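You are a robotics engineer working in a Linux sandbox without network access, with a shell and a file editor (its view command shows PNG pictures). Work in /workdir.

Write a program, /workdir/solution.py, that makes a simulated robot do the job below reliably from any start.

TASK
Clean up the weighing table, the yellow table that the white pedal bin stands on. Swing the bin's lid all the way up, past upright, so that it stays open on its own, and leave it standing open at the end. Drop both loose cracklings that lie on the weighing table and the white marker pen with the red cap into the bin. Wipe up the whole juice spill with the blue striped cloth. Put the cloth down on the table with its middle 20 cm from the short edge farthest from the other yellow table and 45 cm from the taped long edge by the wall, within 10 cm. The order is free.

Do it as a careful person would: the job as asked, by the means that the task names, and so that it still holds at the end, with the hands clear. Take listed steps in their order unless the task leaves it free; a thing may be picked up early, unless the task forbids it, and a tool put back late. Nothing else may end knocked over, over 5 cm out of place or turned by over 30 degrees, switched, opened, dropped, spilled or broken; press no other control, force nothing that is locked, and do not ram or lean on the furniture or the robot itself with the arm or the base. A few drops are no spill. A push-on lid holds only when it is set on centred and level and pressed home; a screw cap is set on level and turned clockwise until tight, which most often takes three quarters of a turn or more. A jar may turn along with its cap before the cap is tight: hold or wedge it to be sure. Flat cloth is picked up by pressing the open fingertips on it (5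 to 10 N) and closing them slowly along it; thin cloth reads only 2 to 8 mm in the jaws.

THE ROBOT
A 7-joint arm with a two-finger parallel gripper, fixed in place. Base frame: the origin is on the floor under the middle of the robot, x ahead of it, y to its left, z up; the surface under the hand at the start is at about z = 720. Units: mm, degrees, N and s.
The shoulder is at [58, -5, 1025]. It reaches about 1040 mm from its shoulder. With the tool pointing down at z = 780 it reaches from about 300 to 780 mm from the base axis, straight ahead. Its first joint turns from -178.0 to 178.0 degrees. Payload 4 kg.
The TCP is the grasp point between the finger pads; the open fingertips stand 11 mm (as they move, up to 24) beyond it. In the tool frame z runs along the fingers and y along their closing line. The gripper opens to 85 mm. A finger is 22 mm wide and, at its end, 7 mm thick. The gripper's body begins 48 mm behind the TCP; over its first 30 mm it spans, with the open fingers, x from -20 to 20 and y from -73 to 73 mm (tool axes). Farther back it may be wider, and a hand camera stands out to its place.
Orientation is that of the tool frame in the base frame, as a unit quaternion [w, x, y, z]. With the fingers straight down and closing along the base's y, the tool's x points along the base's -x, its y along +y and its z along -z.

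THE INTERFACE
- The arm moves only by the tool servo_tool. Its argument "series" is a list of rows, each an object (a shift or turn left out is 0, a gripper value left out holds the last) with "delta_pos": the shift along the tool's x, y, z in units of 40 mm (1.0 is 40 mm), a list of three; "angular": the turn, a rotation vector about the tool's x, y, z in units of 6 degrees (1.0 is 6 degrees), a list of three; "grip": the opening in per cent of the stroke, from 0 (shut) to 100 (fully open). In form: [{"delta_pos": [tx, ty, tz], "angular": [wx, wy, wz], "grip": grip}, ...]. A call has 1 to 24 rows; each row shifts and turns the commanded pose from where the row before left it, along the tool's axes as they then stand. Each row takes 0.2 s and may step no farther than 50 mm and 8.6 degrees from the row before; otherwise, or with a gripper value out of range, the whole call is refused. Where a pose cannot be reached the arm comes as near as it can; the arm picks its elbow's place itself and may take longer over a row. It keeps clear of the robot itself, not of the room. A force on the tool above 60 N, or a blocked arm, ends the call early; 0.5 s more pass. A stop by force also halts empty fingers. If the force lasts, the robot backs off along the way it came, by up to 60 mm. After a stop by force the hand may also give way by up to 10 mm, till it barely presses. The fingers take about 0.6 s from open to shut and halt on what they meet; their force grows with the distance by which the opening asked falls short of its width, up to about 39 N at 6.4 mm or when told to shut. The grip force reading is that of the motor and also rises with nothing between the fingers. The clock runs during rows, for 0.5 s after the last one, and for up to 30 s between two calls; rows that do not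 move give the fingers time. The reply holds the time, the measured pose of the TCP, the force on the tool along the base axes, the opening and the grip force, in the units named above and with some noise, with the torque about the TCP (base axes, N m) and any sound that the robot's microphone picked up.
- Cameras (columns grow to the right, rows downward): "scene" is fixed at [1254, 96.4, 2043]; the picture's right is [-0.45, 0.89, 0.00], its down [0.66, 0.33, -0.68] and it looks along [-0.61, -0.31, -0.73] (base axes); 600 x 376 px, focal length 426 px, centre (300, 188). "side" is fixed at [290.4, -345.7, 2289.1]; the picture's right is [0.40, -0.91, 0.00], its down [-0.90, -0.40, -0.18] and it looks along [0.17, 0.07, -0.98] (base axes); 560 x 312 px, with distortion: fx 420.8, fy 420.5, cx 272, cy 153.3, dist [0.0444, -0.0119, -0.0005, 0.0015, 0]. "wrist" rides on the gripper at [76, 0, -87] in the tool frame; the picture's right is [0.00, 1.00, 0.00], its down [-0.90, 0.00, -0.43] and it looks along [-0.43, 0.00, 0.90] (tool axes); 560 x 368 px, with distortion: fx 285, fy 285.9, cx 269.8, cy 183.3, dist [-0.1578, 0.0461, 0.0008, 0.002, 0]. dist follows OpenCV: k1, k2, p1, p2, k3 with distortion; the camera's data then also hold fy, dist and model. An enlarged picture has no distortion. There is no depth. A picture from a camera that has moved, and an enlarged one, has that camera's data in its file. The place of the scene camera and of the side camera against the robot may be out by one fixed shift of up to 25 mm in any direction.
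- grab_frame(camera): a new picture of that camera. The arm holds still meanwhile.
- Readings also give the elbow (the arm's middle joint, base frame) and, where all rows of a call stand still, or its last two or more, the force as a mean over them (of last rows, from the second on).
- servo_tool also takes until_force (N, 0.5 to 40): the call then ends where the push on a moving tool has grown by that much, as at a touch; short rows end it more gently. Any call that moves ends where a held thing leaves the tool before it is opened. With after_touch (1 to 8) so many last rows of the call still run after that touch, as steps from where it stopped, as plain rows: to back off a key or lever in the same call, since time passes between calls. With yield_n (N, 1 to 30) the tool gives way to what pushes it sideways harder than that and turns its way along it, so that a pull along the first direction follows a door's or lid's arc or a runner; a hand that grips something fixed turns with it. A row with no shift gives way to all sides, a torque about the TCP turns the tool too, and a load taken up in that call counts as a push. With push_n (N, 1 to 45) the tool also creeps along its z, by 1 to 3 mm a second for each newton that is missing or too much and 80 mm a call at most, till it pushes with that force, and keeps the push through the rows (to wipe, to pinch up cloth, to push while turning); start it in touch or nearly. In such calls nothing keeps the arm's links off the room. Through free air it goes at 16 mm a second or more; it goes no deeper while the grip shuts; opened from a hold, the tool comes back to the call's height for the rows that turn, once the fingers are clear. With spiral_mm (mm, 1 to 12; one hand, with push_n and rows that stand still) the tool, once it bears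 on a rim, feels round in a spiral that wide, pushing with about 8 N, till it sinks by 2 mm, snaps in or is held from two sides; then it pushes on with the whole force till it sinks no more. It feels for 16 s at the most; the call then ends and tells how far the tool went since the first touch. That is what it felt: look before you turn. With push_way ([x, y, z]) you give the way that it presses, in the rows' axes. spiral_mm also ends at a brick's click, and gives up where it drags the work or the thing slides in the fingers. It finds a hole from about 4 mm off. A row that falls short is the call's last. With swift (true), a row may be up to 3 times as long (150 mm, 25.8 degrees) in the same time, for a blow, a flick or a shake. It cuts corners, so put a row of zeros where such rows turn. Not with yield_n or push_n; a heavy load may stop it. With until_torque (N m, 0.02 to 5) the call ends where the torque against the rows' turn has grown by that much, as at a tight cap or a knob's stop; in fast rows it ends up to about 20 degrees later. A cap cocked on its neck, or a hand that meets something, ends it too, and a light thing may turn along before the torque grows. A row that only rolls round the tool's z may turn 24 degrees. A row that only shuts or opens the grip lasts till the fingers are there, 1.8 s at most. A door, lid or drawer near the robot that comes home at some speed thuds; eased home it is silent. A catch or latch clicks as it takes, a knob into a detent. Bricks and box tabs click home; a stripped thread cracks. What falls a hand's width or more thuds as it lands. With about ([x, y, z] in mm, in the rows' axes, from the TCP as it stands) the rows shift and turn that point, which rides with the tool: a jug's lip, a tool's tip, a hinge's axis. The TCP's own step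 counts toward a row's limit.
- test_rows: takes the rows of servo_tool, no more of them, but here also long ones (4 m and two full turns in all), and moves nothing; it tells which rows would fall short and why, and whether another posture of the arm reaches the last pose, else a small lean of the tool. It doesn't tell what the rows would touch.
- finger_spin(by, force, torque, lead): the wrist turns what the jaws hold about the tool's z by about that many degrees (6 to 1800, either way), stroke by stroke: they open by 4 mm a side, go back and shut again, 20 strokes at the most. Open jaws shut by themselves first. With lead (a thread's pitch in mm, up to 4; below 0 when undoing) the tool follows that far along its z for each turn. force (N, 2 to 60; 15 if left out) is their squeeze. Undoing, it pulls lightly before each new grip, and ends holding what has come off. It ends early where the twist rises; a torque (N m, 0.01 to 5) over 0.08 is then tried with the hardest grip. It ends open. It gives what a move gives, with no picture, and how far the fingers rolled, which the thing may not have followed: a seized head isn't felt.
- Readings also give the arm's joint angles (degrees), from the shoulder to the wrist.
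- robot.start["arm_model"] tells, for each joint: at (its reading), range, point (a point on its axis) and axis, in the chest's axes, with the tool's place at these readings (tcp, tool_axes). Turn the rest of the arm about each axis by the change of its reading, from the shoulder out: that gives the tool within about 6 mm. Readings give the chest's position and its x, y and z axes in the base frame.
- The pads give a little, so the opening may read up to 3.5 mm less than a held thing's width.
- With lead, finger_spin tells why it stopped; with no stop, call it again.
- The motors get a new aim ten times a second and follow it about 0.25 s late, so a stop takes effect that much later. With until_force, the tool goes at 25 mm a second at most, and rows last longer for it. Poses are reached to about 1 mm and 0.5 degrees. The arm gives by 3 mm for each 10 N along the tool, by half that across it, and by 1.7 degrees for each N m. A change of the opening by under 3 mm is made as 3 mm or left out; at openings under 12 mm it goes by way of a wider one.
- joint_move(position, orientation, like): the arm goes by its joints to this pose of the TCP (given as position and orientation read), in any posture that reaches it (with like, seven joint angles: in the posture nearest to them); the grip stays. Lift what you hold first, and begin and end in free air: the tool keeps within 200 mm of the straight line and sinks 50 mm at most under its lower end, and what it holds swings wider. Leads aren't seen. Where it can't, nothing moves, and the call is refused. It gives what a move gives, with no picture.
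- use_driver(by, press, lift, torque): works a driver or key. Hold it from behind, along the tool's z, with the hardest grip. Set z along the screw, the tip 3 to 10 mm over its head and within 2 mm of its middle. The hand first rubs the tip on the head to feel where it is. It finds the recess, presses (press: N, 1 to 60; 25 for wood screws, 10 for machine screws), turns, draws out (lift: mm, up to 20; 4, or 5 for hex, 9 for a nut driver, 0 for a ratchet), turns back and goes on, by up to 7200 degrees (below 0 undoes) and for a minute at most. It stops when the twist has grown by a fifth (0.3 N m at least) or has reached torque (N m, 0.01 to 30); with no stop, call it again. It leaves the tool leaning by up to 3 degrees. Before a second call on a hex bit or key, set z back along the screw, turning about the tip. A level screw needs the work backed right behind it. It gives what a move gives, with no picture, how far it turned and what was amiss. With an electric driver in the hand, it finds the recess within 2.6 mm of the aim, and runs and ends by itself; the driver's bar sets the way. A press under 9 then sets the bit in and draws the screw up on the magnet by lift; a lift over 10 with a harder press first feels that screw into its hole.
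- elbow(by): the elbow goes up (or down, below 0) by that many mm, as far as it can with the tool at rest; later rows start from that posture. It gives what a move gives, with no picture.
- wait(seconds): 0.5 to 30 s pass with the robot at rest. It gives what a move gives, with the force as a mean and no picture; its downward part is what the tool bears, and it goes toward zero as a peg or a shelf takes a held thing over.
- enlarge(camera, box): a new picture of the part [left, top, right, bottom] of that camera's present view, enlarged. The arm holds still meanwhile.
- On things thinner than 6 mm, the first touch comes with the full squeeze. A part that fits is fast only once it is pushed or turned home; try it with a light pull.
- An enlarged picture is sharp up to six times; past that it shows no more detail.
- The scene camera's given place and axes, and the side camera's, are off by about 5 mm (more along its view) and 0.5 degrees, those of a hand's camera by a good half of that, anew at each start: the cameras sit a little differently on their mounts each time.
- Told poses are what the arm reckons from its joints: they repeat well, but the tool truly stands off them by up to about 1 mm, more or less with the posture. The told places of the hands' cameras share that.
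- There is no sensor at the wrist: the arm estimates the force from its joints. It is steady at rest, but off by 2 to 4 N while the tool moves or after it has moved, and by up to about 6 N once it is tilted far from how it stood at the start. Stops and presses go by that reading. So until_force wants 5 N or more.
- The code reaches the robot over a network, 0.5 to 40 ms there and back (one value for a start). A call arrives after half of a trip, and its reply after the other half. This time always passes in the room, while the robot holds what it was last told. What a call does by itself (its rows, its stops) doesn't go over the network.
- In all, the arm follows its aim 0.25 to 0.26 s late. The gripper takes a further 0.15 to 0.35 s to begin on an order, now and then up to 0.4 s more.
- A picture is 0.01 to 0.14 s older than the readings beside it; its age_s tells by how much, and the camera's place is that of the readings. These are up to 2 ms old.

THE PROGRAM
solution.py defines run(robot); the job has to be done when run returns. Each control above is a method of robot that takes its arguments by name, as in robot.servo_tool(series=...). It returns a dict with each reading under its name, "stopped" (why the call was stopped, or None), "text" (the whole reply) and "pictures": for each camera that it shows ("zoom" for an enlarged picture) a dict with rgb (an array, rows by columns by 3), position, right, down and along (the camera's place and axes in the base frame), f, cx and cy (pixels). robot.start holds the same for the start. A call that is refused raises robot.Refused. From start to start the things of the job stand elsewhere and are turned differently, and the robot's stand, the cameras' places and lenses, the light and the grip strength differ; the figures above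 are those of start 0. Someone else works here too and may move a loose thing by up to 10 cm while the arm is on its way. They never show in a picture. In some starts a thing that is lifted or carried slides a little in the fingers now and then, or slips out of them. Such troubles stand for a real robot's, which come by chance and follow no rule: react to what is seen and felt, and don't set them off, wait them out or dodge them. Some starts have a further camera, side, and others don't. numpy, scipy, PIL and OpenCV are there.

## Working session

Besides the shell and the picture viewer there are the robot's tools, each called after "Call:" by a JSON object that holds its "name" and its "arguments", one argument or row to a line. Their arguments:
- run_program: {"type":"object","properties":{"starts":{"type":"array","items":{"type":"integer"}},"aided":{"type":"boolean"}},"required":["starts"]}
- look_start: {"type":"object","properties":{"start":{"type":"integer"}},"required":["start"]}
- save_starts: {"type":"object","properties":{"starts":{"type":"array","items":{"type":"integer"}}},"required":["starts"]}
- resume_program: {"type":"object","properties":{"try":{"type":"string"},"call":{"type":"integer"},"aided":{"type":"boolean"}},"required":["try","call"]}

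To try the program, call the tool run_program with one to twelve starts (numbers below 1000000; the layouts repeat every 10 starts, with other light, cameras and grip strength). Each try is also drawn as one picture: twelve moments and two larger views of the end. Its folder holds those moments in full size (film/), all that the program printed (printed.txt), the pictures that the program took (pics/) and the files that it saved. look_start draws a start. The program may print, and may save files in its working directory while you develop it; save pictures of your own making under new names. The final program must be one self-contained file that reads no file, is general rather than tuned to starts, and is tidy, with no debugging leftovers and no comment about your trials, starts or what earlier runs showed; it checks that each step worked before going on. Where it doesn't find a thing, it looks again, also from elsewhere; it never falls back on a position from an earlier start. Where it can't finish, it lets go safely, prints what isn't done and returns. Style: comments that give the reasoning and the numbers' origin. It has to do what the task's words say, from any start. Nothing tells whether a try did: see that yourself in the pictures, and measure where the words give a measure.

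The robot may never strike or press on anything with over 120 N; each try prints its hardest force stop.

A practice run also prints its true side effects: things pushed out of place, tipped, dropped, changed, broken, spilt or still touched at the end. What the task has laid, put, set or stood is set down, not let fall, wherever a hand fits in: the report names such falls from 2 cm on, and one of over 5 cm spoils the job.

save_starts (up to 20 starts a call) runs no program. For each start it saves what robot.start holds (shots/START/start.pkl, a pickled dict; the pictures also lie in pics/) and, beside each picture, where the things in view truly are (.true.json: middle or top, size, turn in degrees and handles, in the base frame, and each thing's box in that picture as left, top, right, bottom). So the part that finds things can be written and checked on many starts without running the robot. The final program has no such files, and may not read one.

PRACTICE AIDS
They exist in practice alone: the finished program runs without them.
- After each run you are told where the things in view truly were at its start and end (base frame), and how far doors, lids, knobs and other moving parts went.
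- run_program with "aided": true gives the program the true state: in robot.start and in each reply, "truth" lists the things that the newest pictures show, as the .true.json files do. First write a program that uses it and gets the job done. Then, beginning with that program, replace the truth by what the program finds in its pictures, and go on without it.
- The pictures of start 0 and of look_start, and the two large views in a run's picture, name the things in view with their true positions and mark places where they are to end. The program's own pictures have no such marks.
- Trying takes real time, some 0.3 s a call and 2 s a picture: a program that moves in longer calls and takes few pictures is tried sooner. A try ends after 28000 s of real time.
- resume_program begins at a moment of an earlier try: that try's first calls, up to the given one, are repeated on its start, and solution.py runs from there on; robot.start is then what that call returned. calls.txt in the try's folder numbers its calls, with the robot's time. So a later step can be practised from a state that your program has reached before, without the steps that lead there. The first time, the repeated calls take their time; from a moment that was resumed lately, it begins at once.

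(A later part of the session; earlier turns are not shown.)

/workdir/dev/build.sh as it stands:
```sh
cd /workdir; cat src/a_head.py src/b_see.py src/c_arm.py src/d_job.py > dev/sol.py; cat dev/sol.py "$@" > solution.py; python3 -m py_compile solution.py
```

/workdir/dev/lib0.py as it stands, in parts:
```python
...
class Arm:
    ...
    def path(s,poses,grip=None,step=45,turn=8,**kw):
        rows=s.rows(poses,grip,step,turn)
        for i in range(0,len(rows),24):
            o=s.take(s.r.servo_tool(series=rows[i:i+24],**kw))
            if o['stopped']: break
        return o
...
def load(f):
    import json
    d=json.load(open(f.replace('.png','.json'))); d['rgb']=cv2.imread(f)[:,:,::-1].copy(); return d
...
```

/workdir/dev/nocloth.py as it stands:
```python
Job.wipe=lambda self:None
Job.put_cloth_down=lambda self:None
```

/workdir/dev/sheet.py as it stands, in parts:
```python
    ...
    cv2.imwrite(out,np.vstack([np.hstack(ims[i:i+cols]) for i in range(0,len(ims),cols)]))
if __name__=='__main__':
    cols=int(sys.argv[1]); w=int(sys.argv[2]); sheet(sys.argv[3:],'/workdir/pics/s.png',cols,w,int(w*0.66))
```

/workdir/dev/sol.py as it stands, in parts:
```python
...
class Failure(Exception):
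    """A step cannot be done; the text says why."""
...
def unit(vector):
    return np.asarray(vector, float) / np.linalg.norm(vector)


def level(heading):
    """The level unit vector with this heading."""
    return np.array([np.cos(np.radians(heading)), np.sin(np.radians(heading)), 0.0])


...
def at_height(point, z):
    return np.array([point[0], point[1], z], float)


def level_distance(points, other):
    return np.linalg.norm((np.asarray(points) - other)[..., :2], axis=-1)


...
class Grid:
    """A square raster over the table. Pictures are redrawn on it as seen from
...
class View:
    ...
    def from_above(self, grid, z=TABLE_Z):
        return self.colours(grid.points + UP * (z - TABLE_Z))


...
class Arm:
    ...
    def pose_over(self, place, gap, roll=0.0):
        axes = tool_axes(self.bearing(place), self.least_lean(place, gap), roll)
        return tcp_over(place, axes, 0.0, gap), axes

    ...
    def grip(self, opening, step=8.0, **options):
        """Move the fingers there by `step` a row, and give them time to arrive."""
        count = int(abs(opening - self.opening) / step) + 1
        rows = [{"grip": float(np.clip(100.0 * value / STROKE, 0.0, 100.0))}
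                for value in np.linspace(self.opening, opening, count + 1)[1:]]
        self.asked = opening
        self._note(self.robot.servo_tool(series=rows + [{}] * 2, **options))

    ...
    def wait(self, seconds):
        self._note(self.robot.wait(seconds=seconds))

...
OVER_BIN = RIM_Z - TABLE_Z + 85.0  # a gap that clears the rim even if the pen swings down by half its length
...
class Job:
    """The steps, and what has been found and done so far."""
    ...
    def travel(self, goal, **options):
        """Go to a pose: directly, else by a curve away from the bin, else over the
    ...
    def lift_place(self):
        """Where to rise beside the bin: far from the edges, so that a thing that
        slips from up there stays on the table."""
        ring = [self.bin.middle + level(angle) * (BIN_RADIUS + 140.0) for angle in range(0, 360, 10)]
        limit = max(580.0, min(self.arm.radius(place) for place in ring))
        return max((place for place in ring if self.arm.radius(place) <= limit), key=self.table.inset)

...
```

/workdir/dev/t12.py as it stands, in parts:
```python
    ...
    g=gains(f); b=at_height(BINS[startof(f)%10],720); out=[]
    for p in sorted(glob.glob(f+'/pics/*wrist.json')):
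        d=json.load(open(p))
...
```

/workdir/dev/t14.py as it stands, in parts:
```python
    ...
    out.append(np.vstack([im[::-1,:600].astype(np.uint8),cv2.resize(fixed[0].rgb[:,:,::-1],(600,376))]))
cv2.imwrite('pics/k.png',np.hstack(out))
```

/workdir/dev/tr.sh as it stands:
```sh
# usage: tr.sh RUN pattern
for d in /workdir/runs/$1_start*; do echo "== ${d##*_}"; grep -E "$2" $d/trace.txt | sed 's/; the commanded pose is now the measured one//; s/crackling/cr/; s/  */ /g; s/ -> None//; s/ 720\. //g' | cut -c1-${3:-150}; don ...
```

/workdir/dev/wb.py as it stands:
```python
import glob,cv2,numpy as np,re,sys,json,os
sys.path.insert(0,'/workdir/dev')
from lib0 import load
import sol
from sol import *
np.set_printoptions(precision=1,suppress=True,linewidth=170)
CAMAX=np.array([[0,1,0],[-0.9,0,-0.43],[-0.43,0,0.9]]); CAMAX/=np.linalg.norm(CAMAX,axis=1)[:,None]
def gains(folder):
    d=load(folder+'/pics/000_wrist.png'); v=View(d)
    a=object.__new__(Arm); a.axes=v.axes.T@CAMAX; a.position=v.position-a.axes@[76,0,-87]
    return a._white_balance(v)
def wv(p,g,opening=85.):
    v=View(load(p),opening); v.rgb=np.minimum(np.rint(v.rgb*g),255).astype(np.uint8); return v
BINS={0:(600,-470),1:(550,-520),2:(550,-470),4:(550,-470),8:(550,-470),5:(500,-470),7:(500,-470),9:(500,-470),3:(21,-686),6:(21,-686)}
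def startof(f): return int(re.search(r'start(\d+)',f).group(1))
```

```bash
cd /workdir && for s in 19 48; do grep -B4 -E "pick.*EXC" runs/021_start$s/trace.txt | cut -c1-200; done; grep -B3 -E "bin_one.*EXC" runs/021_start42/trace.txt | cut -c1-220; echo; grep -h -E " pick|carry_to_bin" runs/01[3-6]_start*/trace.txt | grep EXC | sed 's/; the commanded pose is now the measured one//; s/(.*) ->//; s/q \[[^]]*\]//; s/the held thing left the tool/LEFT/' | cut -c1-130
```

```text
 100.5 look_closely(crackling,[ 274.2 -189.6  720. ]) -> (View,None,pts2399[ 274.1 -188.8  720. ]) | tips [ 277.5 -187.7  882.1] w 85.1 q [-43  11  -2 128   0  41  -1] F 0
 100.5 plan_grasp(crackling,View,None,pts2399[ 274.1 -188.8  720. ]) -> (h-102,[ 274.1 -188.8  720. ]) | tips [ 277.5 -187.7  882.1] w 85.1 q [-43  11  -2 128   0  41  -1] F 0
 106.3 touch_down(31.0) -> None | tips [ 274.3 -189.7  720.2] w 50.6 q [-39  36   3 137 -16   7 -44] F 0
 114.8 squeeze() -> True | tips [ 274.2 -188.1  721.5] w 23.7 q [-39  36   3 137 -16   7 -44] F 18
 115.8 pick(crackling,View,None,pts2399[ 274.1 -188.8  720. ]) -> EXC stopped in row 3: the held thing left the tool; the commanded pose is now the measured one | tips [ 274.  -187.9  744.7] w 16.6 q 
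  66.3 look_closely(crackling,[412.2  80.1 720. ]) -> (View,None,pts2208[416.8  81.7 720. ]) | tips [413.   81.3 883.7] w 85.1 q [ -8  22 -28 114  14  47 -14] F 0
  66.3 plan_grasp(crackling,View,None,pts2208[416.8  81.7 720. ]) -> (h42,[416.8  81.7 720. ]) | tips [413.   81.3 883.7] w 85.1 q [ -8  22 -28 114  14  47 -14] F 0
  71.3 touch_down(31.0) -> None | tips [416.6  79.7 720. ] w 50.5 q [ -1  42 -18 122  34  22  -4] F 0
  80.1 squeeze() -> True | tips [417.8  82.3 721.8] w 23.1 q [  0  41 -18 122  34  22  -4] F 14
  81.0 pick(crackling,View,None,pts2208[416.8  81.7 720. ]) -> EXC stopped in row 3: the held thing left the tool; the commanded pose is now the measured one | tips [416.9  82.3 744.5] w 16.8 q [ -4  
 123.7 squeeze() -> True | tips [ 595.8 -207.9 1152.2] w 27.5 q [-29  35 -23  36  15 103  -6] F 13
 126.7 squeeze() -> True | tips [ 549.5 -470.5 1155. ] w 27.5 q [-51  36 -20  38  14  83  -5] F 14
 126.7 carry_to_bin() -> None | tips [ 549.5 -470.5 1155. ] w 27.5 q [-51  36 -20  38  14  83  -5] F 14
 127.6 bin_one(crackling) -> EXC stopped in row 3: the held thing left the tool; the commanded pose is now the measured one | tips [ 548.9 -469.8 1113.6] w 21.1 q [-52  35 -19  49  13  74  -6] F 0

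  82.9 carry_to_bin EXC stopped in row 6: LEFT | tips [407.   87.5 766.3] w 18.8  F 0
 139.9 pick EXC the fingers did not close on it | tips [385.1 171.2 722.2] w 40.0  F 0
 156.2 pick EXC stopped in row 4: LEFT | tips [ 386.5 -108.8  757.7] w 28.8  F 0
 223.3 carry_to_bin EXC stopped in row 10: LEFT | tips [ 573.8 -404.3 1153.7] w 19.2  F 0
 118.0 pick EXC stopped in row 3: LEFT | tips [301.7  75.2 752.6] w 20.8  F 0
 121.2 carry_to_bin EXC stopped in row 5: LEFT | tips [438.2 171.6 766.3] w 18.8  F 0
 161.8 pick EXC it is no longer where it was seen | tips [395.2 188.8 813.7] w 85.1  F 0
 165.4 pick EXC it is no longer where it was seen | tips [396.3 188.1 813.8] w 85.1  F 0
 169.0 pick EXC it is no longer where it was seen | tips [395.6 188.6 813.3] w 85.1  F 0
 172.6 pick EXC it is no longer where it was seen | tips [396.6 187.5 814.4] w 85.1  F 0
 176.4 pick EXC it is no longer where it was seen | tips [396.  188.  813.8] w 85.1  F 0
 210.8 pick EXC it is no longer where it was seen | tips [396.1 187.4 813.5] w 85.1  F 0
 214.5 pick EXC it is no longer where it was seen | tips [396.5 188.9 813.4] w 85.1  F 0
 218.1 pick EXC it is no longer where it was seen | tips [395.6 188.3 812.4] w 85.1  F 0
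 221.7 pick EXC it is no longer where it was seen | tips [396.3 188.6 813.7] w 85.1  F 0
 229.7 pick EXC it is no longer where it was seen | tips [395.4 187.9 813.8] w 85.1  F 0
 233.3 pick EXC it is no longer where it was seen | tips [396.1 188.  814.5] w 85.1  F 0
  75.2 pick EXC stopped in row 3: LEFT | tips [ 285.5 -115.5  752.9] w 26.0  F 0
 128.9 pick EXC the fingers did not close on it | tips [337.7 168.7 722.3] w 40.0  F 0
 144.6 pick EXC stopped in row 3: LEFT | tips [ 274.1 -189.5  749.4] w 26.0  F 0
 126.3 carry_to_bin EXC stopped in row 15: LEFT | tips [ 225.6 -515.7 1083. ] w 21.6  F 0
 141.2 pick EXC it is no longer where it was seen | tips [388.7 167.7 745.6] w 40.5  F 0
  91.0 carry_to_bin EXC stopped in row 18: LEFT | tips [ 597.2 -207.4 1140.8] w 21.2  F 0
 113.0 carry_to_bin EXC stopped in row 9: LEFT | tips [ 540.4 -178.   768.6] w 18.8  F 0
 126.1 carry_to_bin EXC stopped in row 15: LEFT | tips [ 548.8 -120.5  768.8] w 20.8  F 0
  84.8 carry_to_bin EXC stopped in row 18: LEFT | tips [ 275.5 -284.9 1136.9] w 21.6  F 0
 143.6 carry_to_bin EXC stopped in row 6: LEFT | tips [425.3 119.9 765.6] w 12.0  F 0
  88.7 carry_to_bin EXC stopped in row 16: LEFT | tips [ 601.8 -204.3 1093.9] w 21.6  F 0
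 137.3 pick EXC it is no longer where it was seen | tips [389.3 120.7 746.5] w 41.0  F 0
 138.3 pick EXC it is no longer where it was seen | tips [387.2 168.8 746.4] w 40.3  F 0
  92.5 carry_to_bin EXC stopped in row 11: LEFT | tips [ 513.4 -437.4 1153.2] w 14.8  F 0
```

```bash
cd /workdir && cat > dev/drops.py <<'EOF'
_cb=Job.carry_to_bin
def _cb2(self):
    arm=self.arm
    if not hasattr(self,'_rng'):
        self._rng=np.random.default_rng(int(self.robot.start['pictures']['wrist']['rgb'].sum())); self._todo=list(self._rng.permutation(['puddle','rim','rim']))
    if not self._todo: return _cb(self)
    what=self._todo.pop(0); rng=self._rng
    if what=='puddle':
        self.travel(arm.pose_over(self.puddle+level(rng.uniform(0,360))*rng.uniform(0,40),45.)); 
    else:
        b=self.lift_place()
        for place,gap in ((b,50.),(b,OVER_BIN),(self.bin.middle+unit(b-self.bin.middle)*rng.uniform(120,165),OVER_BIN)): self.travel(arm.pose_over(place,gap),step=28.)
    arm.grip(50.,step=30.); arm.wait(1.0)
    t=self.robot.grab_frame(camera='side').get('truth',[])
    print('DROP',what,arm.tips,[(x['name'][:6],x['middle']) for x in t if 'crack' in x['name'] or 'marker' in x['name']],file=_log,flush=True)
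    raise Failure('test drop')
Job.carry_to_bin=_cb2
EOF
sh dev/build.sh dev/trace.py dev/nocloth.py dev/drops.py
```

```text
(no output)
```

Call:
{"name": "run_program", "arguments": {
  "starts": [1001,1002,1003,1005,1010,1009],
  "aided": true
}}

```text
start 1001: the program crashed; ended at 83 s after 50 calls; force stops 0; side effects: none; picture: runs/022_start1001/film.png
truly, at the start (base frame, mm): pedal bin lid middle [549.0, -519.0, 1083.0], turned to -0.0 degrees (shut 0.0, open 94.0); pork crackling middle [335.0, 42.0, 727.0], turned 73.0 degrees; pedal bin middle [550.0, -520.0, 892.0], turned -135.0 degrees; pork crackling middle [335.0, -190.0, 726.0], turned -45.0 degrees; marker pen middle [390.0, 120.0, 729.0], turned -180.0 degrees; dish cloth middle [649.0, -99.0, 721.0], its own corners [[825.0, -235.0, 721.0], [785.0, 66.0, 721.0], [483.0, 31.0, 721.0], [523.0, -269.0, 721.0]], 100% lying open; weighing table top [680.0, -350.0, 720.0], turned 90.0 degrees
truly, at the end (base frame, mm): pedal bin lid middle [655.0, -625.0, 1194.0], turned to 94.0 degrees (shut 0.0, open 94.0); pork crackling middle [420.0, -83.0, 727.0], turned 14.0 degrees; pedal bin middle [550.0, -520.0, 892.0], turned -135.0 degrees; pork crackling middle [335.0, -190.0, 726.0], turned -45.0 degrees; marker pen middle [390.0, 120.0, 729.0], turned -180.0 degrees; dish cloth middle [649.0, -99.0, 721.0], its own corners [[825.0, -235.0, 721.0], [785.0, 66.0, 721.0], [483.0, 31.0, 721.0], [523.0, -269.0, 721.0]], 100% lying open; weighing table top [680.0, -350.0, 720.0], turned 90.0 degrees; flat pouch middle [431.0, -285.0, 722.0]; pedal middle [444.0, -414.0, 759.0], turned to -0.0 degrees (shut 0.0, open 6.0)
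truly, parts that move: pedal bin lid turns from 0 (shut) to 94 (open) degrees: -0 at the start, -0 to 94 on the way, 94 at the end; pedal turns from 0 (shut) to 6 (open) degrees: -0 at the start, -0 to -0 on the way, -0 at the end
Traceback (most recent call last):
  File "solution.py", line 1395, in run
    undone = Job(robot).do()
  File "solution.py", line 1381, in do
    self.bin_all()
    ~~~~~~~~~~~~^^
  File "solution.py", line 1197, in bin_all
    if not self.attempt(kind.name, lambda: self.bin_one(kind), 1) and self.vain_searches < 3:
           ~~~~~~~~~~~~^^^^^^^^^^^^^^^^^^^^^^^^^^^^^^^^^^^^^^^^^^
  File "solution.py", line 786, in attempt
    step()
    ~~~~^^
  File "solution.py", line 1197, in <lambda>
    if not self.attempt(kind.name, lambda: self.bin_one(kind), 1) and self.vain_searches < 3:
                                           ~~~~~~~~~~~~^^^^^^
  File "solution.py", line 1415, in g
    r=f(self,*a,**k); out=_short(r); return r
  File "solution.py", line 1180, in bin_one
    self.carry_to_bin()
    ~~~~~~~~~~~~~~~~~^^
  File "solution.py", line 1472, in _cb2
    print('DROP',what,arm.tips,[(x['name'][:6],x['middle']) for x in t if 'crack' in x['name'] or 'marker' in x['name']],file=_log,flush=True)
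                                               ~^^^^^^^^^^
KeyError: 'middle'

start 1002: the program crashed; ended at 96 s after 53 calls; force stops 0; side effects: none; picture: runs/022_start1002/film.png
truly, at the start (base frame, mm): pedal bin lid middle [549.0, -469.0, 1083.0], turned to -0.0 degrees (shut 0.0, open 94.0); pork crackling middle [306.0, 132.0, 727.0], turned 3.0 degrees; pedal bin middle [550.0, -470.0, 892.0], turned -135.0 degrees; pork crackling middle [390.0, -109.0, 726.0], turned -170.0 degrees; marker pen middle [390.0, 170.0, 729.0], turned -180.0 degrees; dish cloth middle [649.0, -49.0, 721.0], its own corners [[825.0, -185.0, 721.0], [785.0, 116.0, 721.0], [483.0, 81.0, 721.0], [523.0, -219.0, 721.0]], 100% lying open; weighing table top [680.0, -300.0, 720.0], turned 90.0 degrees
truly, at the end (base frame, mm): pedal bin lid middle [655.0, -575.0, 1194.0], turned to 94.0 degrees (shut 0.0, open 94.0); pork crackling middle [708.0, -186.0, 730.0], turned -115.0 degrees; pedal bin middle [550.0, -470.0, 892.0], turned -135.0 degrees; pork crackling middle [390.0, -109.0, 726.0], turned -170.0 degrees; marker pen middle [390.0, 170.0, 729.0], turned -180.0 degrees; dish cloth middle [649.0, -49.0, 721.0], its own corners [[825.0, -185.0, 721.0], [785.0, 116.0, 721.0], [483.0, 81.0, 721.0], [523.0, -219.0, 721.0]], 100% lying open; weighing table top [680.0, -300.0, 720.0], turned 90.0 degrees; pedal middle [444.0, -364.0, 759.0], turned to -0.0 degrees (shut 0.0, open 6.0)
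truly, parts that move: pedal bin lid turns from 0 (shut) to 94 (open) degrees: -0 at the start, -0 to 94 on the way, 94 at the end; pedal turns from 0 (shut) to 6 (open) degrees: -0 at the start, -0 to -0 on the way, -0 at the end
Traceback (most recent call last):
  File "solution.py", line 1395, in run
    undone = Job(robot).do()
  File "solution.py", line 1381, in do
    self.bin_all()
    ~~~~~~~~~~~~^^
  File "solution.py", line 1197, in bin_all
    if not self.attempt(kind.name, lambda: self.bin_one(kind), 1) and self.vain_searches < 3:
           ~~~~~~~~~~~~^^^^^^^^^^^^^^^^^^^^^^^^^^^^^^^^^^^^^^^^^^
  File "solution.py", line 786, in attempt
    step()
    ~~~~^^
  File "solution.py", line 1197, in <lambda>
    if not self.attempt(kind.name, lambda: self.bin_one(kind), 1) and self.vain_searches < 3:
                                           ~~~~~~~~~~~~^^^^^^
  File "solution.py", line 1415, in g
    r=f(self,*a,**k); out=_short(r); return r
  File "solution.py", line 1180, in bin_one
    self.carry_to_bin()
    ~~~~~~~~~~~~~~~~~^^
  File "solution.py", line 1472, in _cb2
    print('DROP',what,arm.tips,[(x['name'][:6],x['middle']) for x in t if 'crack' in x['name'] or 'marker' in x['name']],file=_log,flush=True)
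                                               ~^^^^^^^^^^
KeyError: 'middle'

start 1003: the program crashed; ended at 85 s after 52 calls; force stops 0; side effects: none; picture: runs/022_start1003/film.png
truly, at the start (base frame, mm): pedal bin lid middle [21.0, -685.0, 1083.0], turned to -0.0 degrees (shut 0.0, open 94.0); pork crackling middle [346.0, -46.0, 727.0], turned -20.0 degrees; pedal bin middle [21.0, -686.0, 892.0], turned -180.0 degrees; pork crackling middle [150.0, -229.0, 726.0], turned 61.0 degrees; marker pen middle [361.0, -120.0, 729.0], turned 135.0 degrees; dish cloth middle [389.0, -458.0, 721.0], its own corners [[417.0, -678.0, 721.0], [602.0, -438.0, 721.0], [364.0, -249.0, 721.0], [180.0, -489.0, 721.0]], 100% lying open; weighing table top [233.0, -658.0, 720.0], turned 45.0 degrees
truly, at the end (base frame, mm): pedal bin lid middle [21.0, -834.0, 1194.0], turned to 94.0 degrees (shut 0.0, open 94.0); pork crackling middle [346.0, -46.0, 727.0], turned -20.0 degrees; pedal bin middle [21.0, -686.0, 892.0], turned 180.0 degrees; pork crackling middle [216.0, -249.0, 726.0], turned 6.0 degrees; marker pen middle [361.0, -120.0, 729.0], turned 135.0 degrees; dish cloth middle [389.0, -458.0, 721.0], its own corners [[417.0, -678.0, 721.0], [602.0, -438.0, 721.0], [364.0, -249.0, 721.0], [180.0, -489.0, 721.0]], 100% lying open; weighing table top [233.0, -658.0, 720.0], turned 45.0 degrees; flat pouch middle [103.0, -435.0, 722.0]; pedal middle [21.0, -536.0, 759.0], turned to -0.0 degrees (shut 0.0, open 6.0)
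truly, parts that move: pedal bin lid turns from 0 (shut) to 94 (open) degrees: -0 at the start, -0 to 94 on the way, 94 at the end; pedal turns from 0 (shut) to 6 (open) degrees: -0 at the start, -0 to -0 on the way, -0 at the end
Traceback (most recent call last):
  File "solution.py", line 1395, in run
    undone = Job(robot).do()
  File "solution.py", line 1381, in do
    self.bin_all()
    ~~~~~~~~~~~~^^
  File "solution.py", line 1197, in bin_all
    if not self.attempt(kind.name, lambda: self.bin_one(kind), 1) and self.vain_searches < 3:
           ~~~~~~~~~~~~^^^^^^^^^^^^^^^^^^^^^^^^^^^^^^^^^^^^^^^^^^
  File "solution.py", line 786, in attempt
    step()
    ~~~~^^
  File "solution.py", line 1197, in <lambda>
    if not self.attempt(kind.name, lambda: self.bin_one(kind), 1) and self.vain_searches < 3:
                                           ~~~~~~~~~~~~^^^^^^
  File "solution.py", line 1415, in g
    r=f(self,*a,**k); out=_short(r); return r
  File "solution.py", line 1180, in bin_one
    self.carry_to_bin()
    ~~~~~~~~~~~~~~~~~^^
  File "solution.py", line 1472, in _cb2
    print('DROP',what,arm.tips,[(x['name'][:6],x['middle']) for x in t if 'crack' in x['name'] or 'marker' in x['name']],file=_log,flush=True)
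                                               ~^^^^^^^^^^
KeyError: 'middle'

start 1005: the program crashed; ended at 88 s after 51 calls; force stops 0; side effects: none; picture: runs/022_start1005/film.png
truly, at the start (base frame, mm): pedal bin lid middle [499.0, -469.0, 1083.0], turned to -0.0 degrees (shut 0.0, open 94.0); pork crackling middle [304.0, 79.0, 727.0], turned 3.0 degrees; pedal bin middle [500.0, -470.0, 892.0], turned -135.0 degrees; pork crackling middle [276.0, -207.0, 726.0], turned -88.0 degrees; marker pen middle [340.0, 170.0, 729.0], turned -180.0 degrees; dish cloth middle [599.0, -49.0, 721.0], its own corners [[775.0, -185.0, 721.0], [735.0, 116.0, 721.0], [433.0, 81.0, 721.0], [473.0, -219.0, 721.0]], 100% lying open; weighing table top [630.0, -300.0, 720.0], turned 90.0 degrees
truly, at the end (base frame, mm): pedal bin lid middle [605.0, -575.0, 1194.0], turned to 94.0 degrees (shut 0.0, open 94.0); pork crackling middle [304.0, 79.0, 727.0], turned 3.0 degrees; pedal bin middle [500.0, -470.0, 892.0], turned -135.0 degrees; pork crackling middle [363.0, 9.0, 726.0], turned -129.0 degrees; marker pen middle [340.0, 170.0, 729.0], turned -180.0 degrees; dish cloth middle [599.0, -49.0, 721.0], its own corners [[775.0, -185.0, 721.0], [735.0, 116.0, 721.0], [433.0, 81.0, 721.0], [473.0, -219.0, 721.0]], 100% lying open; weighing table top [630.0, -300.0, 720.0], turned 90.0 degrees; flat pouch middle [381.0, -235.0, 722.0]; pedal middle [394.0, -364.0, 759.0], turned to -0.0 degrees (shut 0.0, open 6.0)
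truly, parts that move: pedal bin lid turns from 0 (shut) to 94 (open) degrees: -0 at the start, -0 to 94 on the way, 94 at the end; pedal turns from 0 (shut) to 6 (open) degrees: -0 at the start, -0 to -0 on the way, -0 at the end
Traceback (most recent call last):
  File "solution.py", line 1395, in run
    undone = Job(robot).do()
  File "solution.py", line 1381, in do
    self.bin_all()
    ~~~~~~~~~~~~^^
  File "solution.py", line 1197, in bin_all
    if not self.attempt(kind.name, lambda: self.bin_one(kind), 1) and self.vain_searches < 3:
           ~~~~~~~~~~~~^^^^^^^^^^^^^^^^^^^^^^^^^^^^^^^^^^^^^^^^^^
  File "solution.py", line 786, in attempt
    step()
    ~~~~^^
  File "solution.py", line 1197, in <lambda>
    if not self.attempt(kind.name, lambda: self.bin_one(kind), 1) and self.vain_searches < 3:
                                           ~~~~~~~~~~~~^^^^^^
  File "solution.py", line 1415, in g
    r=f(self,*a,**k); out=_short(r); return r
  File "solution.py", line 1180, in bin_one
    self.carry_to_bin()
    ~~~~~~~~~~~~~~~~~^^
  File "solution.py", line 1472, in _cb2
    print('DROP',what,arm.tips,[(x['name'][:6],x['middle']) for x in t if 'crack' in x['name'] or 'marker' in x['name']],file=_log,flush=True)
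                                               ~^^^^^^^^^^
KeyError: 'middle'

start 1010: the program crashed; ended at 87 s after 52 calls; force stops 0; side effects: none; picture: runs/022_start1010/film.png
truly, at the start (base frame, mm): pedal bin lid middle [599.0, -469.0, 1083.0], turned to -0.0 degrees (shut 0.0, open 94.0); pork crackling middle [391.0, 116.0, 727.0], turned -168.0 degrees; pedal bin middle [600.0, -470.0, 892.0], turned -135.0 degrees; pork crackling middle [374.0, 5.0, 726.0], turned -81.0 degrees; marker pen middle [440.0, 170.0, 729.0], turned -180.0 degrees; dish cloth middle [699.0, -49.0, 721.0], its own corners [[875.0, -185.0, 721.0], [835.0, 116.0, 721.0], [533.0, 81.0, 721.0], [573.0, -219.0, 721.0]], 100% lying open; weighing table top [730.0, -300.0, 720.0], turned 90.0 degrees
truly, at the end (base frame, mm): pedal bin lid middle [705.0, -575.0, 1194.0], turned to 94.0 degrees (shut 0.0, open 94.0); pork crackling middle [463.0, -33.0, 727.0], turned -118.0 degrees; pedal bin middle [600.0, -470.0, 892.0], turned -135.0 degrees; pork crackling middle [374.0, 5.0, 726.0], turned -81.0 degrees; marker pen middle [440.0, 170.0, 729.0], turned -180.0 degrees; dish cloth middle [699.0, -49.0, 721.0], its own corners [[875.0, -185.0, 721.0], [835.0, 116.0, 721.0], [533.0, 81.0, 721.0], [573.0, -219.0, 721.0]], 100% lying open; weighing table top [730.0, -300.0, 720.0], turned 90.0 degrees; flat pouch middle [481.0, -235.0, 722.0]; pedal middle [494.0, -364.0, 759.0], turned to -0.0 degrees (shut 0.0, open 6.0)
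truly, parts that move: pedal bin lid turns from 0 (shut) to 94 (open) degrees: -0 at the start, -0 to 94 on the way, 94 at the end; pedal turns from 0 (shut) to 6 (open) degrees: -0 at the start, -0 to -0 on the way, -0 at the end
Traceback (most recent call last):
  File "solution.py", line 1395, in run
    undone = Job(robot).do()
  File "solution.py", line 1381, in do
    self.bin_all()
    ~~~~~~~~~~~~^^
  File "solution.py", line 1197, in bin_all
    if not self.attempt(kind.name, lambda: self.bin_one(kind), 1) and self.vain_searches < 3:
           ~~~~~~~~~~~~^^^^^^^^^^^^^^^^^^^^^^^^^^^^^^^^^^^^^^^^^^
  File "solution.py", line 786, in attempt
    step()
    ~~~~^^
  File "solution.py", line 1197, in <lambda>
    if not self.attempt(kind.name, lambda: self.bin_one(kind), 1) and self.vain_searches < 3:
                                           ~~~~~~~~~~~~^^^^^^
  File "solution.py", line 1415, in g
    r=f(self,*a,**k); out=_short(r); return r
  File "solution.py", line 1180, in bin_one
    self.carry_to_bin()
    ~~~~~~~~~~~~~~~~~^^
  File "solution.py", line 1472, in _cb2
    print('DROP',what,arm.tips,[(x['name'][:6],x['middle']) for x in t if 'crack' in x['name'] or 'marker' in x['name']],file=_log,flush=True)
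                                               ~^^^^^^^^^^
KeyError: 'middle'

start 1009: the program crashed; ended at 92 s after 53 calls; force stops 0; side effects: none; picture: runs/022_start1009/film.png
truly, at the start (base frame, mm): pedal bin lid middle [499.0, -469.0, 1083.0], turned to -0.0 degrees (shut 0.0, open 94.0); pork crackling middle [285.0, -117.0, 727.0], turned 162.0 degrees; pedal bin middle [500.0, -470.0, 892.0], turned -135.0 degrees; pork crackling middle [275.0, -186.0, 726.0], turned 142.0 degrees; marker pen middle [340.0, 170.0, 729.0], turned -180.0 degrees; dish cloth middle [599.0, -49.0, 721.0], its own corners [[775.0, -185.0, 721.0], [735.0, 116.0, 721.0], [433.0, 81.0, 721.0], [473.0, -219.0, 721.0]], 100% lying open; weighing table top [630.0, -300.0, 720.0], turned 90.0 degrees
truly, at the end (base frame, mm): pedal bin lid middle [605.0, -575.0, 1194.0], turned to 94.0 degrees (shut 0.0, open 94.0); pork crackling middle [531.0, -311.0, 727.0], turned -11.0 degrees; pedal bin middle [500.0, -470.0, 892.0], turned -135.0 degrees; pork crackling middle [275.0, -186.0, 726.0], turned 142.0 degrees; marker pen middle [340.0, 170.0, 729.0], turned -180.0 degrees; dish cloth middle [599.0, -49.0, 721.0], its own corners [[775.0, -185.0, 721.0], [735.0, 116.0, 721.0], [433.0, 81.0, 721.0], [473.0, -219.0, 721.0]], 100% lying open; weighing table top [630.0, -300.0, 720.0], turned 90.0 degrees; pedal middle [394.0, -364.0, 759.0], turned to -0.0 degrees (shut 0.0, open 6.0)
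truly, parts that move: pedal bin lid turns from 0 (shut) to 94 (open) degrees: -0 at the start, -0 to 94 on the way, 94 at the end; pedal turns from 0 (shut) to 6 (open) degrees: -0 at the start, -0 to -0 on the way, -0 at the end
Traceback (most recent call last):
  File "solution.py", line 1395, in run
    undone = Job(robot).do()
  File "solution.py", line 1381, in do
    self.bin_all()
    ~~~~~~~~~~~~^^
  File "solution.py", line 1197, in bin_all
    if not self.attempt(kind.name, lambda: self.bin_one(kind), 1) and self.vain_searches < 3:
           ~~~~~~~~~~~~^^^^^^^^^^^^^^^^^^^^^^^^^^^^^^^^^^^^^^^^^^
  File "solution.py", line 786, in attempt
    step()
    ~~~~^^
  File "solution.py", line 1197, in <lambda>
    if not self.attempt(kind.name, lambda: self.bin_one(kind), 1) and self.vain_searches < 3:
                                           ~~~~~~~~~~~~^^^^^^
  File "solution.py", line 1415, in g
    r=f(self,*a,**k); out=_short(r); return r
  File "solution.py", line 1180, in bin_one
    self.carry_to_bin()
    ~~~~~~~~~~~~~~~~~^^
  File "solution.py", line 1472, in _cb2
    print('DROP',what,arm.tips,[(x['name'][:6],x['middle']) for x in t if 'crack' in x['name'] or 'marker' in x['name']],file=_log,flush=True)
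                                               ~^^^^^^^^^^
KeyError: 'middle'
```

```bash
cd /workdir; sh dev/tr.sh 022 "^DROP|bin_one" 150 | sed 's/| tips.*//; s/\.0//g'
```

```text
== start1001
 83 bin_one(cr) -> EXC 'middle' 
== start1002
 96.3 bin_one(cr) -> EXC 'middle' 
== start1003
 85.3 bin_one(cr) -> EXC 'middle' 
== start1005
 87.7 bin_one(cr) -> EXC 'middle' 
== start1009
 92 bin_one(cr) -> EXC 'middle' 
== start1010
 86.8 bin_one(cr) -> EXC 'middle' 
```

```bash
cd /workdir && python3 -c "
import json; d=json.load(open('shots/0/pics/000_side.true.json')); d=d if isinstance(d,list) else list(d.values())[0]; print([x for x in d if 'crack' in x['name']][0])"; sed -i "s/x\['middle'\]/[v for k,v in x.items() if isinstance(v,list)][0]/" dev/drops.py; sh dev/build.sh dev/trace.py dev/nocloth.py dev/drops.py
```

```text
Traceback (most recent call last):
  File "<string>", line 2, in <module>
    import json; d=json.load(open('shots/0/pics/000_side.true.json')); d=d if isinstance(d,list) else list(d.values())[0]; print([x for x in d if 'crack' in x['name']][0])
                                                                                                                                             ^
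TypeError: 'float' object is not iterable
```

Call:
{"name": "run_program", "arguments": {
  "starts": [1001,1002,1003,1005,1009],
  "aided": true
}}

```text
start 1001: the program ran to its end; ended at 712 s after 379 calls; force stops 0; side effects: dish cloth was laid on the spill, not wiped over it; picture: runs/023_start1001/film.png
truly, at the start (base frame, mm): pedal bin lid middle [549.0, -519.0, 1083.0], turned to -0.0 degrees (shut 0.0, open 94.0); pork crackling middle [335.0, 42.0, 727.0], turned 73.0 degrees; pedal bin middle [550.0, -520.0, 892.0], turned -135.0 degrees; pork crackling middle [335.0, -190.0, 726.0], turned -45.0 degrees; marker pen middle [390.0, 120.0, 729.0], turned -180.0 degrees; dish cloth middle [649.0, -99.0, 721.0], its own corners [[825.0, -235.0, 721.0], [785.0, 66.0, 721.0], [483.0, 31.0, 721.0], [523.0, -269.0, 721.0]], 100% lying open; weighing table top [680.0, -350.0, 720.0], turned 90.0 degrees
truly, at the end (base frame, mm): pedal bin lid middle [655.0, -625.0, 1194.0], turned to 94.0 degrees (shut 0.0, open 94.0); pork crackling middle [416.0, -87.0, 727.0], turned 6.0 degrees; pedal bin middle [550.0, -520.0, 892.0], turned -135.0 degrees; pork crackling middle [505.0, -382.0, 726.0], turned -171.0 degrees; marker pen middle [556.0, -523.0, 753.0], turned 133.0 degrees; dish cloth middle [649.0, -100.0, 721.0], its own corners [[823.0, -237.0, 721.0], [785.0, 64.0, 721.0], [483.0, 30.0, 721.0], [524.0, -270.0, 721.0]], 100% lying open; weighing table top [680.0, -350.0, 720.0], turned 90.0 degrees
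truly, parts that move: pedal bin lid turns from 0 (shut) to 94 (open) degrees: -0 at the start, -0 to 94 on the way, 94 at the end; pedal turns from 0 (shut) to 6 (open) degrees: -0 at the start, -0 to 6.5 on the way, -0 at the end
crackling: test drop
crackling: test drop
marker: test drop
crackling: a finger came down on top of something
crackling: stopped in row 3: the held thing left the tool; the commanded pose is now the measured one
crackling: a finger came down on top of something
crackling: a finger came down on top of something
crackling: a finger came down on top of something
crackling: a finger came down on top of something
crackling: a finger came down on top of something
crackling: a finger came down on top of something
crackling: a finger came down on top of something
crackling: a finger came down on top of something
crackling: a finger came down on top of something
crackling: a finger came down on top of something
crackling: a finger came down on top of something
crackling: a finger came down on top of something
crackling: a finger came down on top of something
crackling: a finger came down on top of something
crackling: a finger came down on top of something
crackling: a finger came down on top of something
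crackling: a finger came down on top of something
crackling: a finger came down on top of something
crackling: a finger came down on top of something
crackling: a finger came down on top of something
crackling: a finger came down on top of something
crackling: a finger came down on top of something
Not done: 2 crackling not in the bin

start 1002: the program ran to its end; ended at 497 s after 309 calls; force stops 0; side effects: none; picture: runs/023_start1002/film.png
truly, at the start (base frame, mm): pedal bin lid middle [549.0, -469.0, 1083.0], turned to -0.0 degrees (shut 0.0, open 94.0); pork crackling middle [306.0, 132.0, 727.0], turned 3.0 degrees; pedal bin middle [550.0, -470.0, 892.0], turned -135.0 degrees; pork crackling middle [390.0, -109.0, 726.0], turned -170.0 degrees; marker pen middle [390.0, 170.0, 729.0], turned -180.0 degrees; dish cloth middle [649.0, -49.0, 721.0], its own corners [[825.0, -185.0, 721.0], [785.0, 116.0, 721.0], [483.0, 81.0, 721.0], [523.0, -219.0, 721.0]], 100% lying open; weighing table top [680.0, -300.0, 720.0], turned 90.0 degrees
truly, at the end (base frame, mm): pedal bin lid middle [655.0, -575.0, 1194.0], turned to 94.0 degrees (shut 0.0, open 94.0); pork crackling middle [605.0, -304.0, 725.0], turned 7.0 degrees; pedal bin middle [550.0, -470.0, 892.0], turned -135.0 degrees; pork crackling middle [641.0, -479.0, 750.0], turned 122.0 degrees; marker pen middle [555.0, -475.0, 752.0], turned 135.0 degrees; dish cloth middle [649.0, -49.0, 721.0], its own corners [[825.0, -185.0, 721.0], [785.0, 116.0, 721.0], [483.0, 81.0, 721.0], [523.0, -219.0, 721.0]], 100% lying open; weighing table top [680.0, -300.0, 720.0], turned 90.0 degrees
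truly, parts that move: pedal bin lid turns from 0 (shut) to 94 (open) degrees: -0 at the start, -0 to 94 on the way, 94 at the end; pedal turns from 0 (shut) to 6 (open) degrees: -0 at the start, -0 to -0 on the way, -0 at the end
crackling: stopped in row 3: the held thing left the tool; the commanded pose is now the measured one
crackling: stopped in row 4: the held thing left the tool; the commanded pose is now the measured one
marker: test drop
crackling: test drop
crackling: test drop
crackling: it was found neither on the table nor in the bin
crackling: it was found neither on the table nor in the bin
crackling: it was found neither on the table nor in the bin
crackling: it was found neither on the table nor in the bin
Not done: 1 crackling not in the bin

start 1003: the program ran to its end; ended at 315 s after 214 calls; force stops 0; side effects: none; picture: runs/023_start1003/film.png
truly, at the start (base frame, mm): pedal bin lid middle [21.0, -685.0, 1083.0], turned to -0.0 degrees (shut 0.0, open 94.0); pork crackling middle [346.0, -46.0, 727.0], turned -20.0 degrees; pedal bin middle [21.0, -686.0, 892.0], turned -180.0 degrees; pork crackling middle [150.0, -229.0, 726.0], turned 61.0 degrees; marker pen middle [361.0, -120.0, 729.0], turned 135.0 degrees; dish cloth middle [389.0, -458.0, 721.0], its own corners [[417.0, -678.0, 721.0], [602.0, -438.0, 721.0], [364.0, -249.0, 721.0], [180.0, -489.0, 721.0]], 100% lying open; weighing table top [233.0, -658.0, 720.0], turned 45.0 degrees
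truly, at the end (base frame, mm): pedal bin lid middle [21.0, -834.0, 1194.0], turned to 94.0 degrees (shut 0.0, open 94.0); pork crackling middle [113.0, -723.0, 749.0], turned -20.0 degrees; pedal bin middle [21.0, -686.0, 892.0], turned 180.0 degrees; pork crackling middle [105.0, -697.0, 749.0], turned -150.0 degrees; marker pen middle [20.0, -692.0, 754.0], turned -95.0 degrees; dish cloth middle [389.0, -458.0, 721.0], its own corners [[417.0, -678.0, 721.0], [602.0, -438.0, 721.0], [364.0, -249.0, 721.0], [180.0, -489.0, 721.0]], 100% lying open; weighing table top [233.0, -658.0, 720.0], turned 45.0 degrees
truly, parts that move: pedal bin lid turns from 0 (shut) to 94 (open) degrees: -0 at the start, -0 to 94 on the way, 94 at the end; pedal turns from 0 (shut) to 6 (open) degrees: -0 at the start, -0 to -0 on the way, -0 at the end
crackling: test drop
crackling: test drop
marker: test drop
crackling: it was found neither on the table nor in the bin
crackling: it was found neither on the table nor in the bin
Done.

start 1005: the program ran to its end; ended at 481 s after 304 calls; force stops 0; side effects: none; picture: runs/023_start1005/film.png
truly, at the start (base frame, mm): pedal bin lid middle [499.0, -469.0, 1083.0], turned to -0.0 degrees (shut 0.0, open 94.0); pork crackling middle [304.0, 79.0, 727.0], turned 3.0 degrees; pedal bin middle [500.0, -470.0, 892.0], turned -135.0 degrees; pork crackling middle [276.0, -207.0, 726.0], turned -88.0 degrees; marker pen middle [340.0, 170.0, 729.0], turned -180.0 degrees; dish cloth middle [599.0, -49.0, 721.0], its own corners [[775.0, -185.0, 721.0], [735.0, 116.0, 721.0], [433.0, 81.0, 721.0], [473.0, -219.0, 721.0]], 100% lying open; weighing table top [630.0, -300.0, 720.0], turned 90.0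 degrees
truly, at the end (base frame, mm): pedal bin lid middle [605.0, -575.0, 1194.0], turned to 94.0 degrees (shut 0.0, open 94.0); pork crackling middle [462.0, -517.0, 751.0], turned -168.0 degrees; pedal bin middle [500.0, -470.0, 892.0], turned -135.0 degrees; pork crackling middle [386.0, -292.0, 729.0], turned -42.0 degrees; marker pen middle [502.0, -475.0, 753.0], turned 132.0 degrees; dish cloth middle [599.0, -49.0, 721.0], its own corners [[775.0, -185.0, 721.0], [735.0, 116.0, 721.0], [433.0, 81.0, 721.0], [473.0, -219.0, 721.0]], 100% lying open; weighing table top [630.0, -300.0, 720.0], turned 90.0 degrees
truly, parts that move: pedal bin lid turns from 0 (shut) to 94 (open) degrees: -0 at the start, -0 to 94 on the way, 94 at the end; pedal turns from 0 (shut) to 6 (open) degrees: -0 at the start, -0 to 6.5 on the way, -0 at the end; kitchen scale tare button slides from 0 (shut) to 2 (open) mm: -0 at the start, -0 to -0 on the way, -0 at the end; kitchen scale power button slides from 0 (shut) to 2 (open) mm: -0 at the start, -0 to -0 on the way, -0 at the end
crackling: test drop
crackling: test drop
marker: it is no longer where it was seen
crackling: test drop
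crackling: stopped in row 3: the held thing left the tool; the commanded pose is now the measured one
crackling: a finger came down on top of something
crackling: a finger came down on top of something
crackling: a finger came down on top of something
crackling: a finger came down on top of something
crackling: the arm fell short of its aim
crackling: the arm fell short of its aim
crackling: a finger came down on top of something
crackling: it was found neither on the table nor in the bin
crackling: it was found neither on the table nor in the bin
crackling: it was found neither on the table nor in the bin
Not done: 1 crackling not in the bin

start 1009: the program ran to its end; ended at 309 s after 185 calls; force stops 0; side effects: dish cloth was laid on the spill, not wiped over it; picture: runs/023_start1009/film.png
truly, at the start (base frame, mm): pedal bin lid middle [499.0, -469.0, 1083.0], turned to -0.0 degrees (shut 0.0, open 94.0); pork crackling middle [285.0, -117.0, 727.0], turned 162.0 degrees; pedal bin middle [500.0, -470.0, 892.0], turned -135.0 degrees; pork crackling middle [275.0, -186.0, 726.0], turned 142.0 degrees; marker pen middle [340.0, 170.0, 729.0], turned -180.0 degrees; dish cloth middle [599.0, -49.0, 721.0], its own corners [[775.0, -185.0, 721.0], [735.0, 116.0, 721.0], [433.0, 81.0, 721.0], [473.0, -219.0, 721.0]], 100% lying open; weighing table top [630.0, -300.0, 720.0], turned 90.0 degrees
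truly, at the end (base frame, mm): pedal bin lid middle [605.0, -575.0, 1194.0], turned to 94.0 degrees (shut 0.0, open 94.0); pork crackling middle [499.0, -465.0, 751.0], turned 7.0 degrees; pedal bin middle [500.0, -470.0, 892.0], turned -135.0 degrees; pork crackling middle [440.0, -488.0, 750.0], turned -135.0 degrees; marker pen middle [534.0, -465.0, 752.0], turned 101.0 degrees; dish cloth middle [599.0, -49.0, 721.0], its own corners [[775.0, -185.0, 721.0], [735.0, 115.0, 721.0], [433.0, 81.0, 721.0], [474.0, -219.0, 721.0]], 100% lying open; weighing table top [630.0, -300.0, 720.0], turned 90.0 degrees
truly, parts that move: pedal bin lid turns from 0 (shut) to 94 (open) degrees: -0 at the start, -0 to 94 on the way, 94 at the end; pedal turns from 0 (shut) to 6 (open) degrees: -0 at the start, -0 to -0 on the way, -0 at the end; kitchen scale tare button slides from 0 (shut) to 2 (open) mm: -0 at the start, -0 to -0 on the way, -0 at the end; kitchen scale power button slides from 0 (shut) to 2 (open) mm: -0 at the start, -0 to -0 on the way, -0 at the end
crackling: test drop
crackling: stopped in row 3: the held thing left the tool; the commanded pose is now the measured one
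marker: test drop
crackling: test drop
Done.
```

```bash
cd /workdir; sh dev/tr.sh 023 "^DROP|bin_one" 150 | sed 's/| tips.*//; s/\.0//g' | grep -v "test drop"
```

```text
== start1001
DROP puddle [403.6 -81.8 768.4] [('pork c', [416, -87, 727]), ('pork c', [335, -190, 726]), ('marker', [390, 120, 729])]
DROP rim [ 551.1 -371.7 1156.4] [('pork c', [416, -87, 727]), ('pork c', [487, -371, 729]), ('marker', [390, 120, 729])]
DROP rim [ 550.2 -395.7 1157.1] [('pork c', [416, -87, 727]), ('pork c', [487, -371, 729]), ('marker', [646, -239, 730])]
 158.3 bin_one(cr) -> EXC a finger came down on top of something 
 180.5 bin_one(cr) -> EXC stopped in row 3: the held thing left the tool 
 230.8 bin_one(marker) 
 247.1 bin_one(cr) -> EXC a finger came down on top of something 
 269.7 bin_one(cr) -> EXC a finger came down on top of something 
 295.2 bin_one(cr) -> EXC a finger came down on top of something 
 318.4 bin_one(cr) -> EXC a finger came down on top of something 
 337.4 bin_one(cr) -> EXC a finger came down on top of something 
 355.3 bin_one(cr) -> EXC a finger came down on top of something 
 381.8 bin_one(cr) -> EXC a finger came down on top of something 
 395.4 bin_one(cr) -> EXC a finger came down on top of something 
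 417.5 bin_one(cr) -> EXC a finger came down on top of something 
 440.2 bin_one(cr) -> EXC a finger came down on top of something 
 465.9 bin_one(cr) -> EXC a finger came down on top of something 
 493.9 bin_one(cr) -> EXC a finger came down on top of something 
 505.3 bin_one(cr) -> EXC a finger came down on top of something 
 526.8 bin_one(cr) -> EXC a finger came down on top of something 
 545.8 bin_one(cr) -> EXC a finger came down on top of something 
 571.1 bin_one(cr) -> EXC a finger came down on top of something 
 594.3 bin_one(cr) -> EXC a finger came down on top of something 
 613.7 bin_one(cr) -> EXC a finger came down on top of something 
 639.1 bin_one(cr) -> EXC a finger came down on top of something 
 660.3 bin_one(cr) -> EXC a finger came down on top of something 
 676.1 bin_one(cr) -> EXC a finger came down on top of something 
 703.7 bin_one(cr) -> EXC a finger came down on top of something 
== start1002
 78.7 bin_one(cr) -> EXC stopped in row 3: the held thing left the tool 
 94.7 bin_one(cr) -> EXC stopped in row 4: the held thing left the tool 
DROP rim [ 571.3 -352.5 1155.5] [('pork c', [306, 116, 725]), ('pork c', [390, -109, 726]), ('marker', [687, -220, 729])]
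DROP rim [ 577. -318.3 1156.1] [('pork c', [605, -304, 725]), ('pork c', [390, -109, 726]), ('marker', [687, -220, 729])]
DROP puddle [397.1 -21.6 768.2] [('pork c', [605, -304, 725]), ('pork c', [407, -28, 726]), ('marker', [687, -220, 729])]
 228.5 bin_one(marker) 
 300.5 bin_one(cr) 
 355.9 bin_one(cr) -> EXC it was found neither on the table nor in the bin 
 401.8 bin_one(cr) -> EXC it was found neither on the table nor in the bin 
 447.5 bin_one(cr) -> EXC it was found neither on the table nor in the bin 
 493.1 bin_one(cr) -> EXC it was found neither on the table nor in the bin 
== start1003
DROP puddle [ 221.1 -241.3 768.3] [('pork c', [346, -46, 727]), ('pork c', [213, -249, 726]), ('marker', [361, -120, 729])]
DROP rim [ 140.5 -587.3 1155.5] [('pork c', [346, -46, 727]), ('pork c', [258, -751, 725]), ('marker', [361, -120, 729])]
DROP rim [ 123.7 -600.9 1157.5] [('pork c', [346, -46, 727]), ('pork c', [258, -751, 725]), ('marker', [235, -601, 730])]
 182.2 bin_one(cr) 
 213.1 bin_one(cr) -> EXC it was found neither on the table nor in the bin 
 249.5 bin_one(marker) 
 270.9 bin_one(cr) -> EXC it was found neither on the table nor in the bin 
 311.2 bin_one(cr) 
== start1005
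DROP puddle [357.4 11.5 768.7] [('pork c', [304, 79, 727]), ('pork c', [362, 8, 726]), ('marker', [340, 170, 729])]
DROP rim [ 521.9 -346. 1154.6] [('pork c', [560, -322, 725]), ('pork c', [362, 8, 726]), ('marker', [340, 170, 729])]
 126.6 bin_one(marker) -> EXC it is no longer where it was seen 
DROP rim [ 525.6 -324.2 1155.1] [('pork c', [560, -322, 725]), ('pork c', [387, -293, 729]), ('marker', [311, 210, 729])]
 196.4 bin_one(cr) -> EXC stopped in row 3: the held thing left the tool 
 232.8 bin_one(marker) 
 269.1 bin_one(cr) 
 289.1 bin_one(cr) -> EXC a finger came down on top of something 
 303.6 bin_one(cr) -> EXC a finger came down on top of something 
 313.2 bin_one(cr) -> EXC a finger came down on top of something 
 321.6 bin_one(cr) -> EXC a finger came down on top of something 
 331.6 bin_one(cr) -> EXC the arm fell short of its aim 
 335.3 bin_one(cr) -> EXC the arm fell short of its aim 
 344.9 bin_one(cr) -> EXC a finger came down on top of something 
 390 bin_one(cr) -> EXC it was found neither on the table nor in the bin 
 438.2 bin_one(cr) -> EXC it was found neither on the table nor in the bin 
 477.8 bin_one(cr) -> EXC it was found neither on the table nor in the bin 
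== start1009
DROP rim [ 549.5 -337.2 1155.4] [('pork c', [549, -326, 727]), ('pork c', [275, -186, 726]), ('marker', [340, 170, 729])]
 116.4 bin_one(cr) -> EXC stopped in row 3: the held thing left the tool 
DROP puddle [349.4 -3.9 768.9] [('pork c', [548, -323, 727]), ('pork c', [275, -186, 726]), ('marker', [352, -3, 729])]
DROP rim [ 546.2 -345. 1154.5] [('pork c', [686, -105, 728]), ('pork c', [275, -186, 726]), ('marker', [352, -3, 729])]
 216.5 bin_one(cr) 
 251.2 bin_one(marker) 
 305 bin_one(cr) 
```

```bash
cd /workdir && cat > dev/near.py <<'EOF'
from wb import *
def near(f,place,after=0,zmax=1050,zmin=900,rmax=230):
    out=[]
    for p in sorted(glob.glob(f+'/pics/*wrist.json')):
        d=json.load(open(p)); n=int(os.path.basename(p)[:3])
        if n>after and zmin<d['position'][2]<zmax and level_distance(d['position'],at_height(place,0))<rmax: out.append(p[:-5]+'.png')
    return out
CASES=[('023_start1001',(487,-371),75),('023_start1001',(416,-87),110),('023_start1002',(605,-304),120),('023_start1002',(407,-28),150),('023_start1003',(213,-249),70),('023_start1003',(258,-751),90),('023_start1005',(387,-293),140),('023_start1005',(560,-322),110),('023_start1005',(362,8),62),('023_start1009',(549,-326),62)]
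if __name__=='__main__':
    tiles=[]
    for f,pl,a in CASES:
        f='runs/'+f; g=gains(f); ps=near(f,pl,a); print(f,pl,[os.path.basename(p)[:3] for p in ps][:12])
        v=wv(ps[0],g); t=v.from_above(Grid(pl,100,0.625),726); im=np.dstack([t.b,t.g,t.r]).astype(np.uint8)[::-1].copy()
        cv2.putText(im,f[-4:]+' '+os.path.basename(ps[0])[:3],(3,14),0,0.5,(0,0,255)); tiles.append(im)
    cv2.imwrite('pics/k.png',np.vstack([np.hstack(tiles[:5]),np.hstack(tiles[5:])]))
EOF
python3 dev/near.py
```

```text
runs/023_start1001 (487, -371) ['115', '117', '125', '174', '176', '188', '201', '212', '223', '233', '247', '256']
runs/023_start1001 (416, -87) ['117', '174']
runs/023_start1002 (605, -304) ['122', '148', '179', '184', '191', '218', '227', '235', '239', '259', '267', '271']
runs/023_start1002 (407, -28) ['171', '195']
runs/023_start1003 (213, -249) []Traceback (most recent call last):
  File "/workdir/dev/near.py", line 13, in <module>
    v=wv(ps[0],g); t=v.from_above(Grid(pl,100,0.625),726); im=np.dstack([t.b,t.g,t.r]).astype(np.uint8)[::-1].copy()
         ~~^^^
IndexError: list index out of range
```

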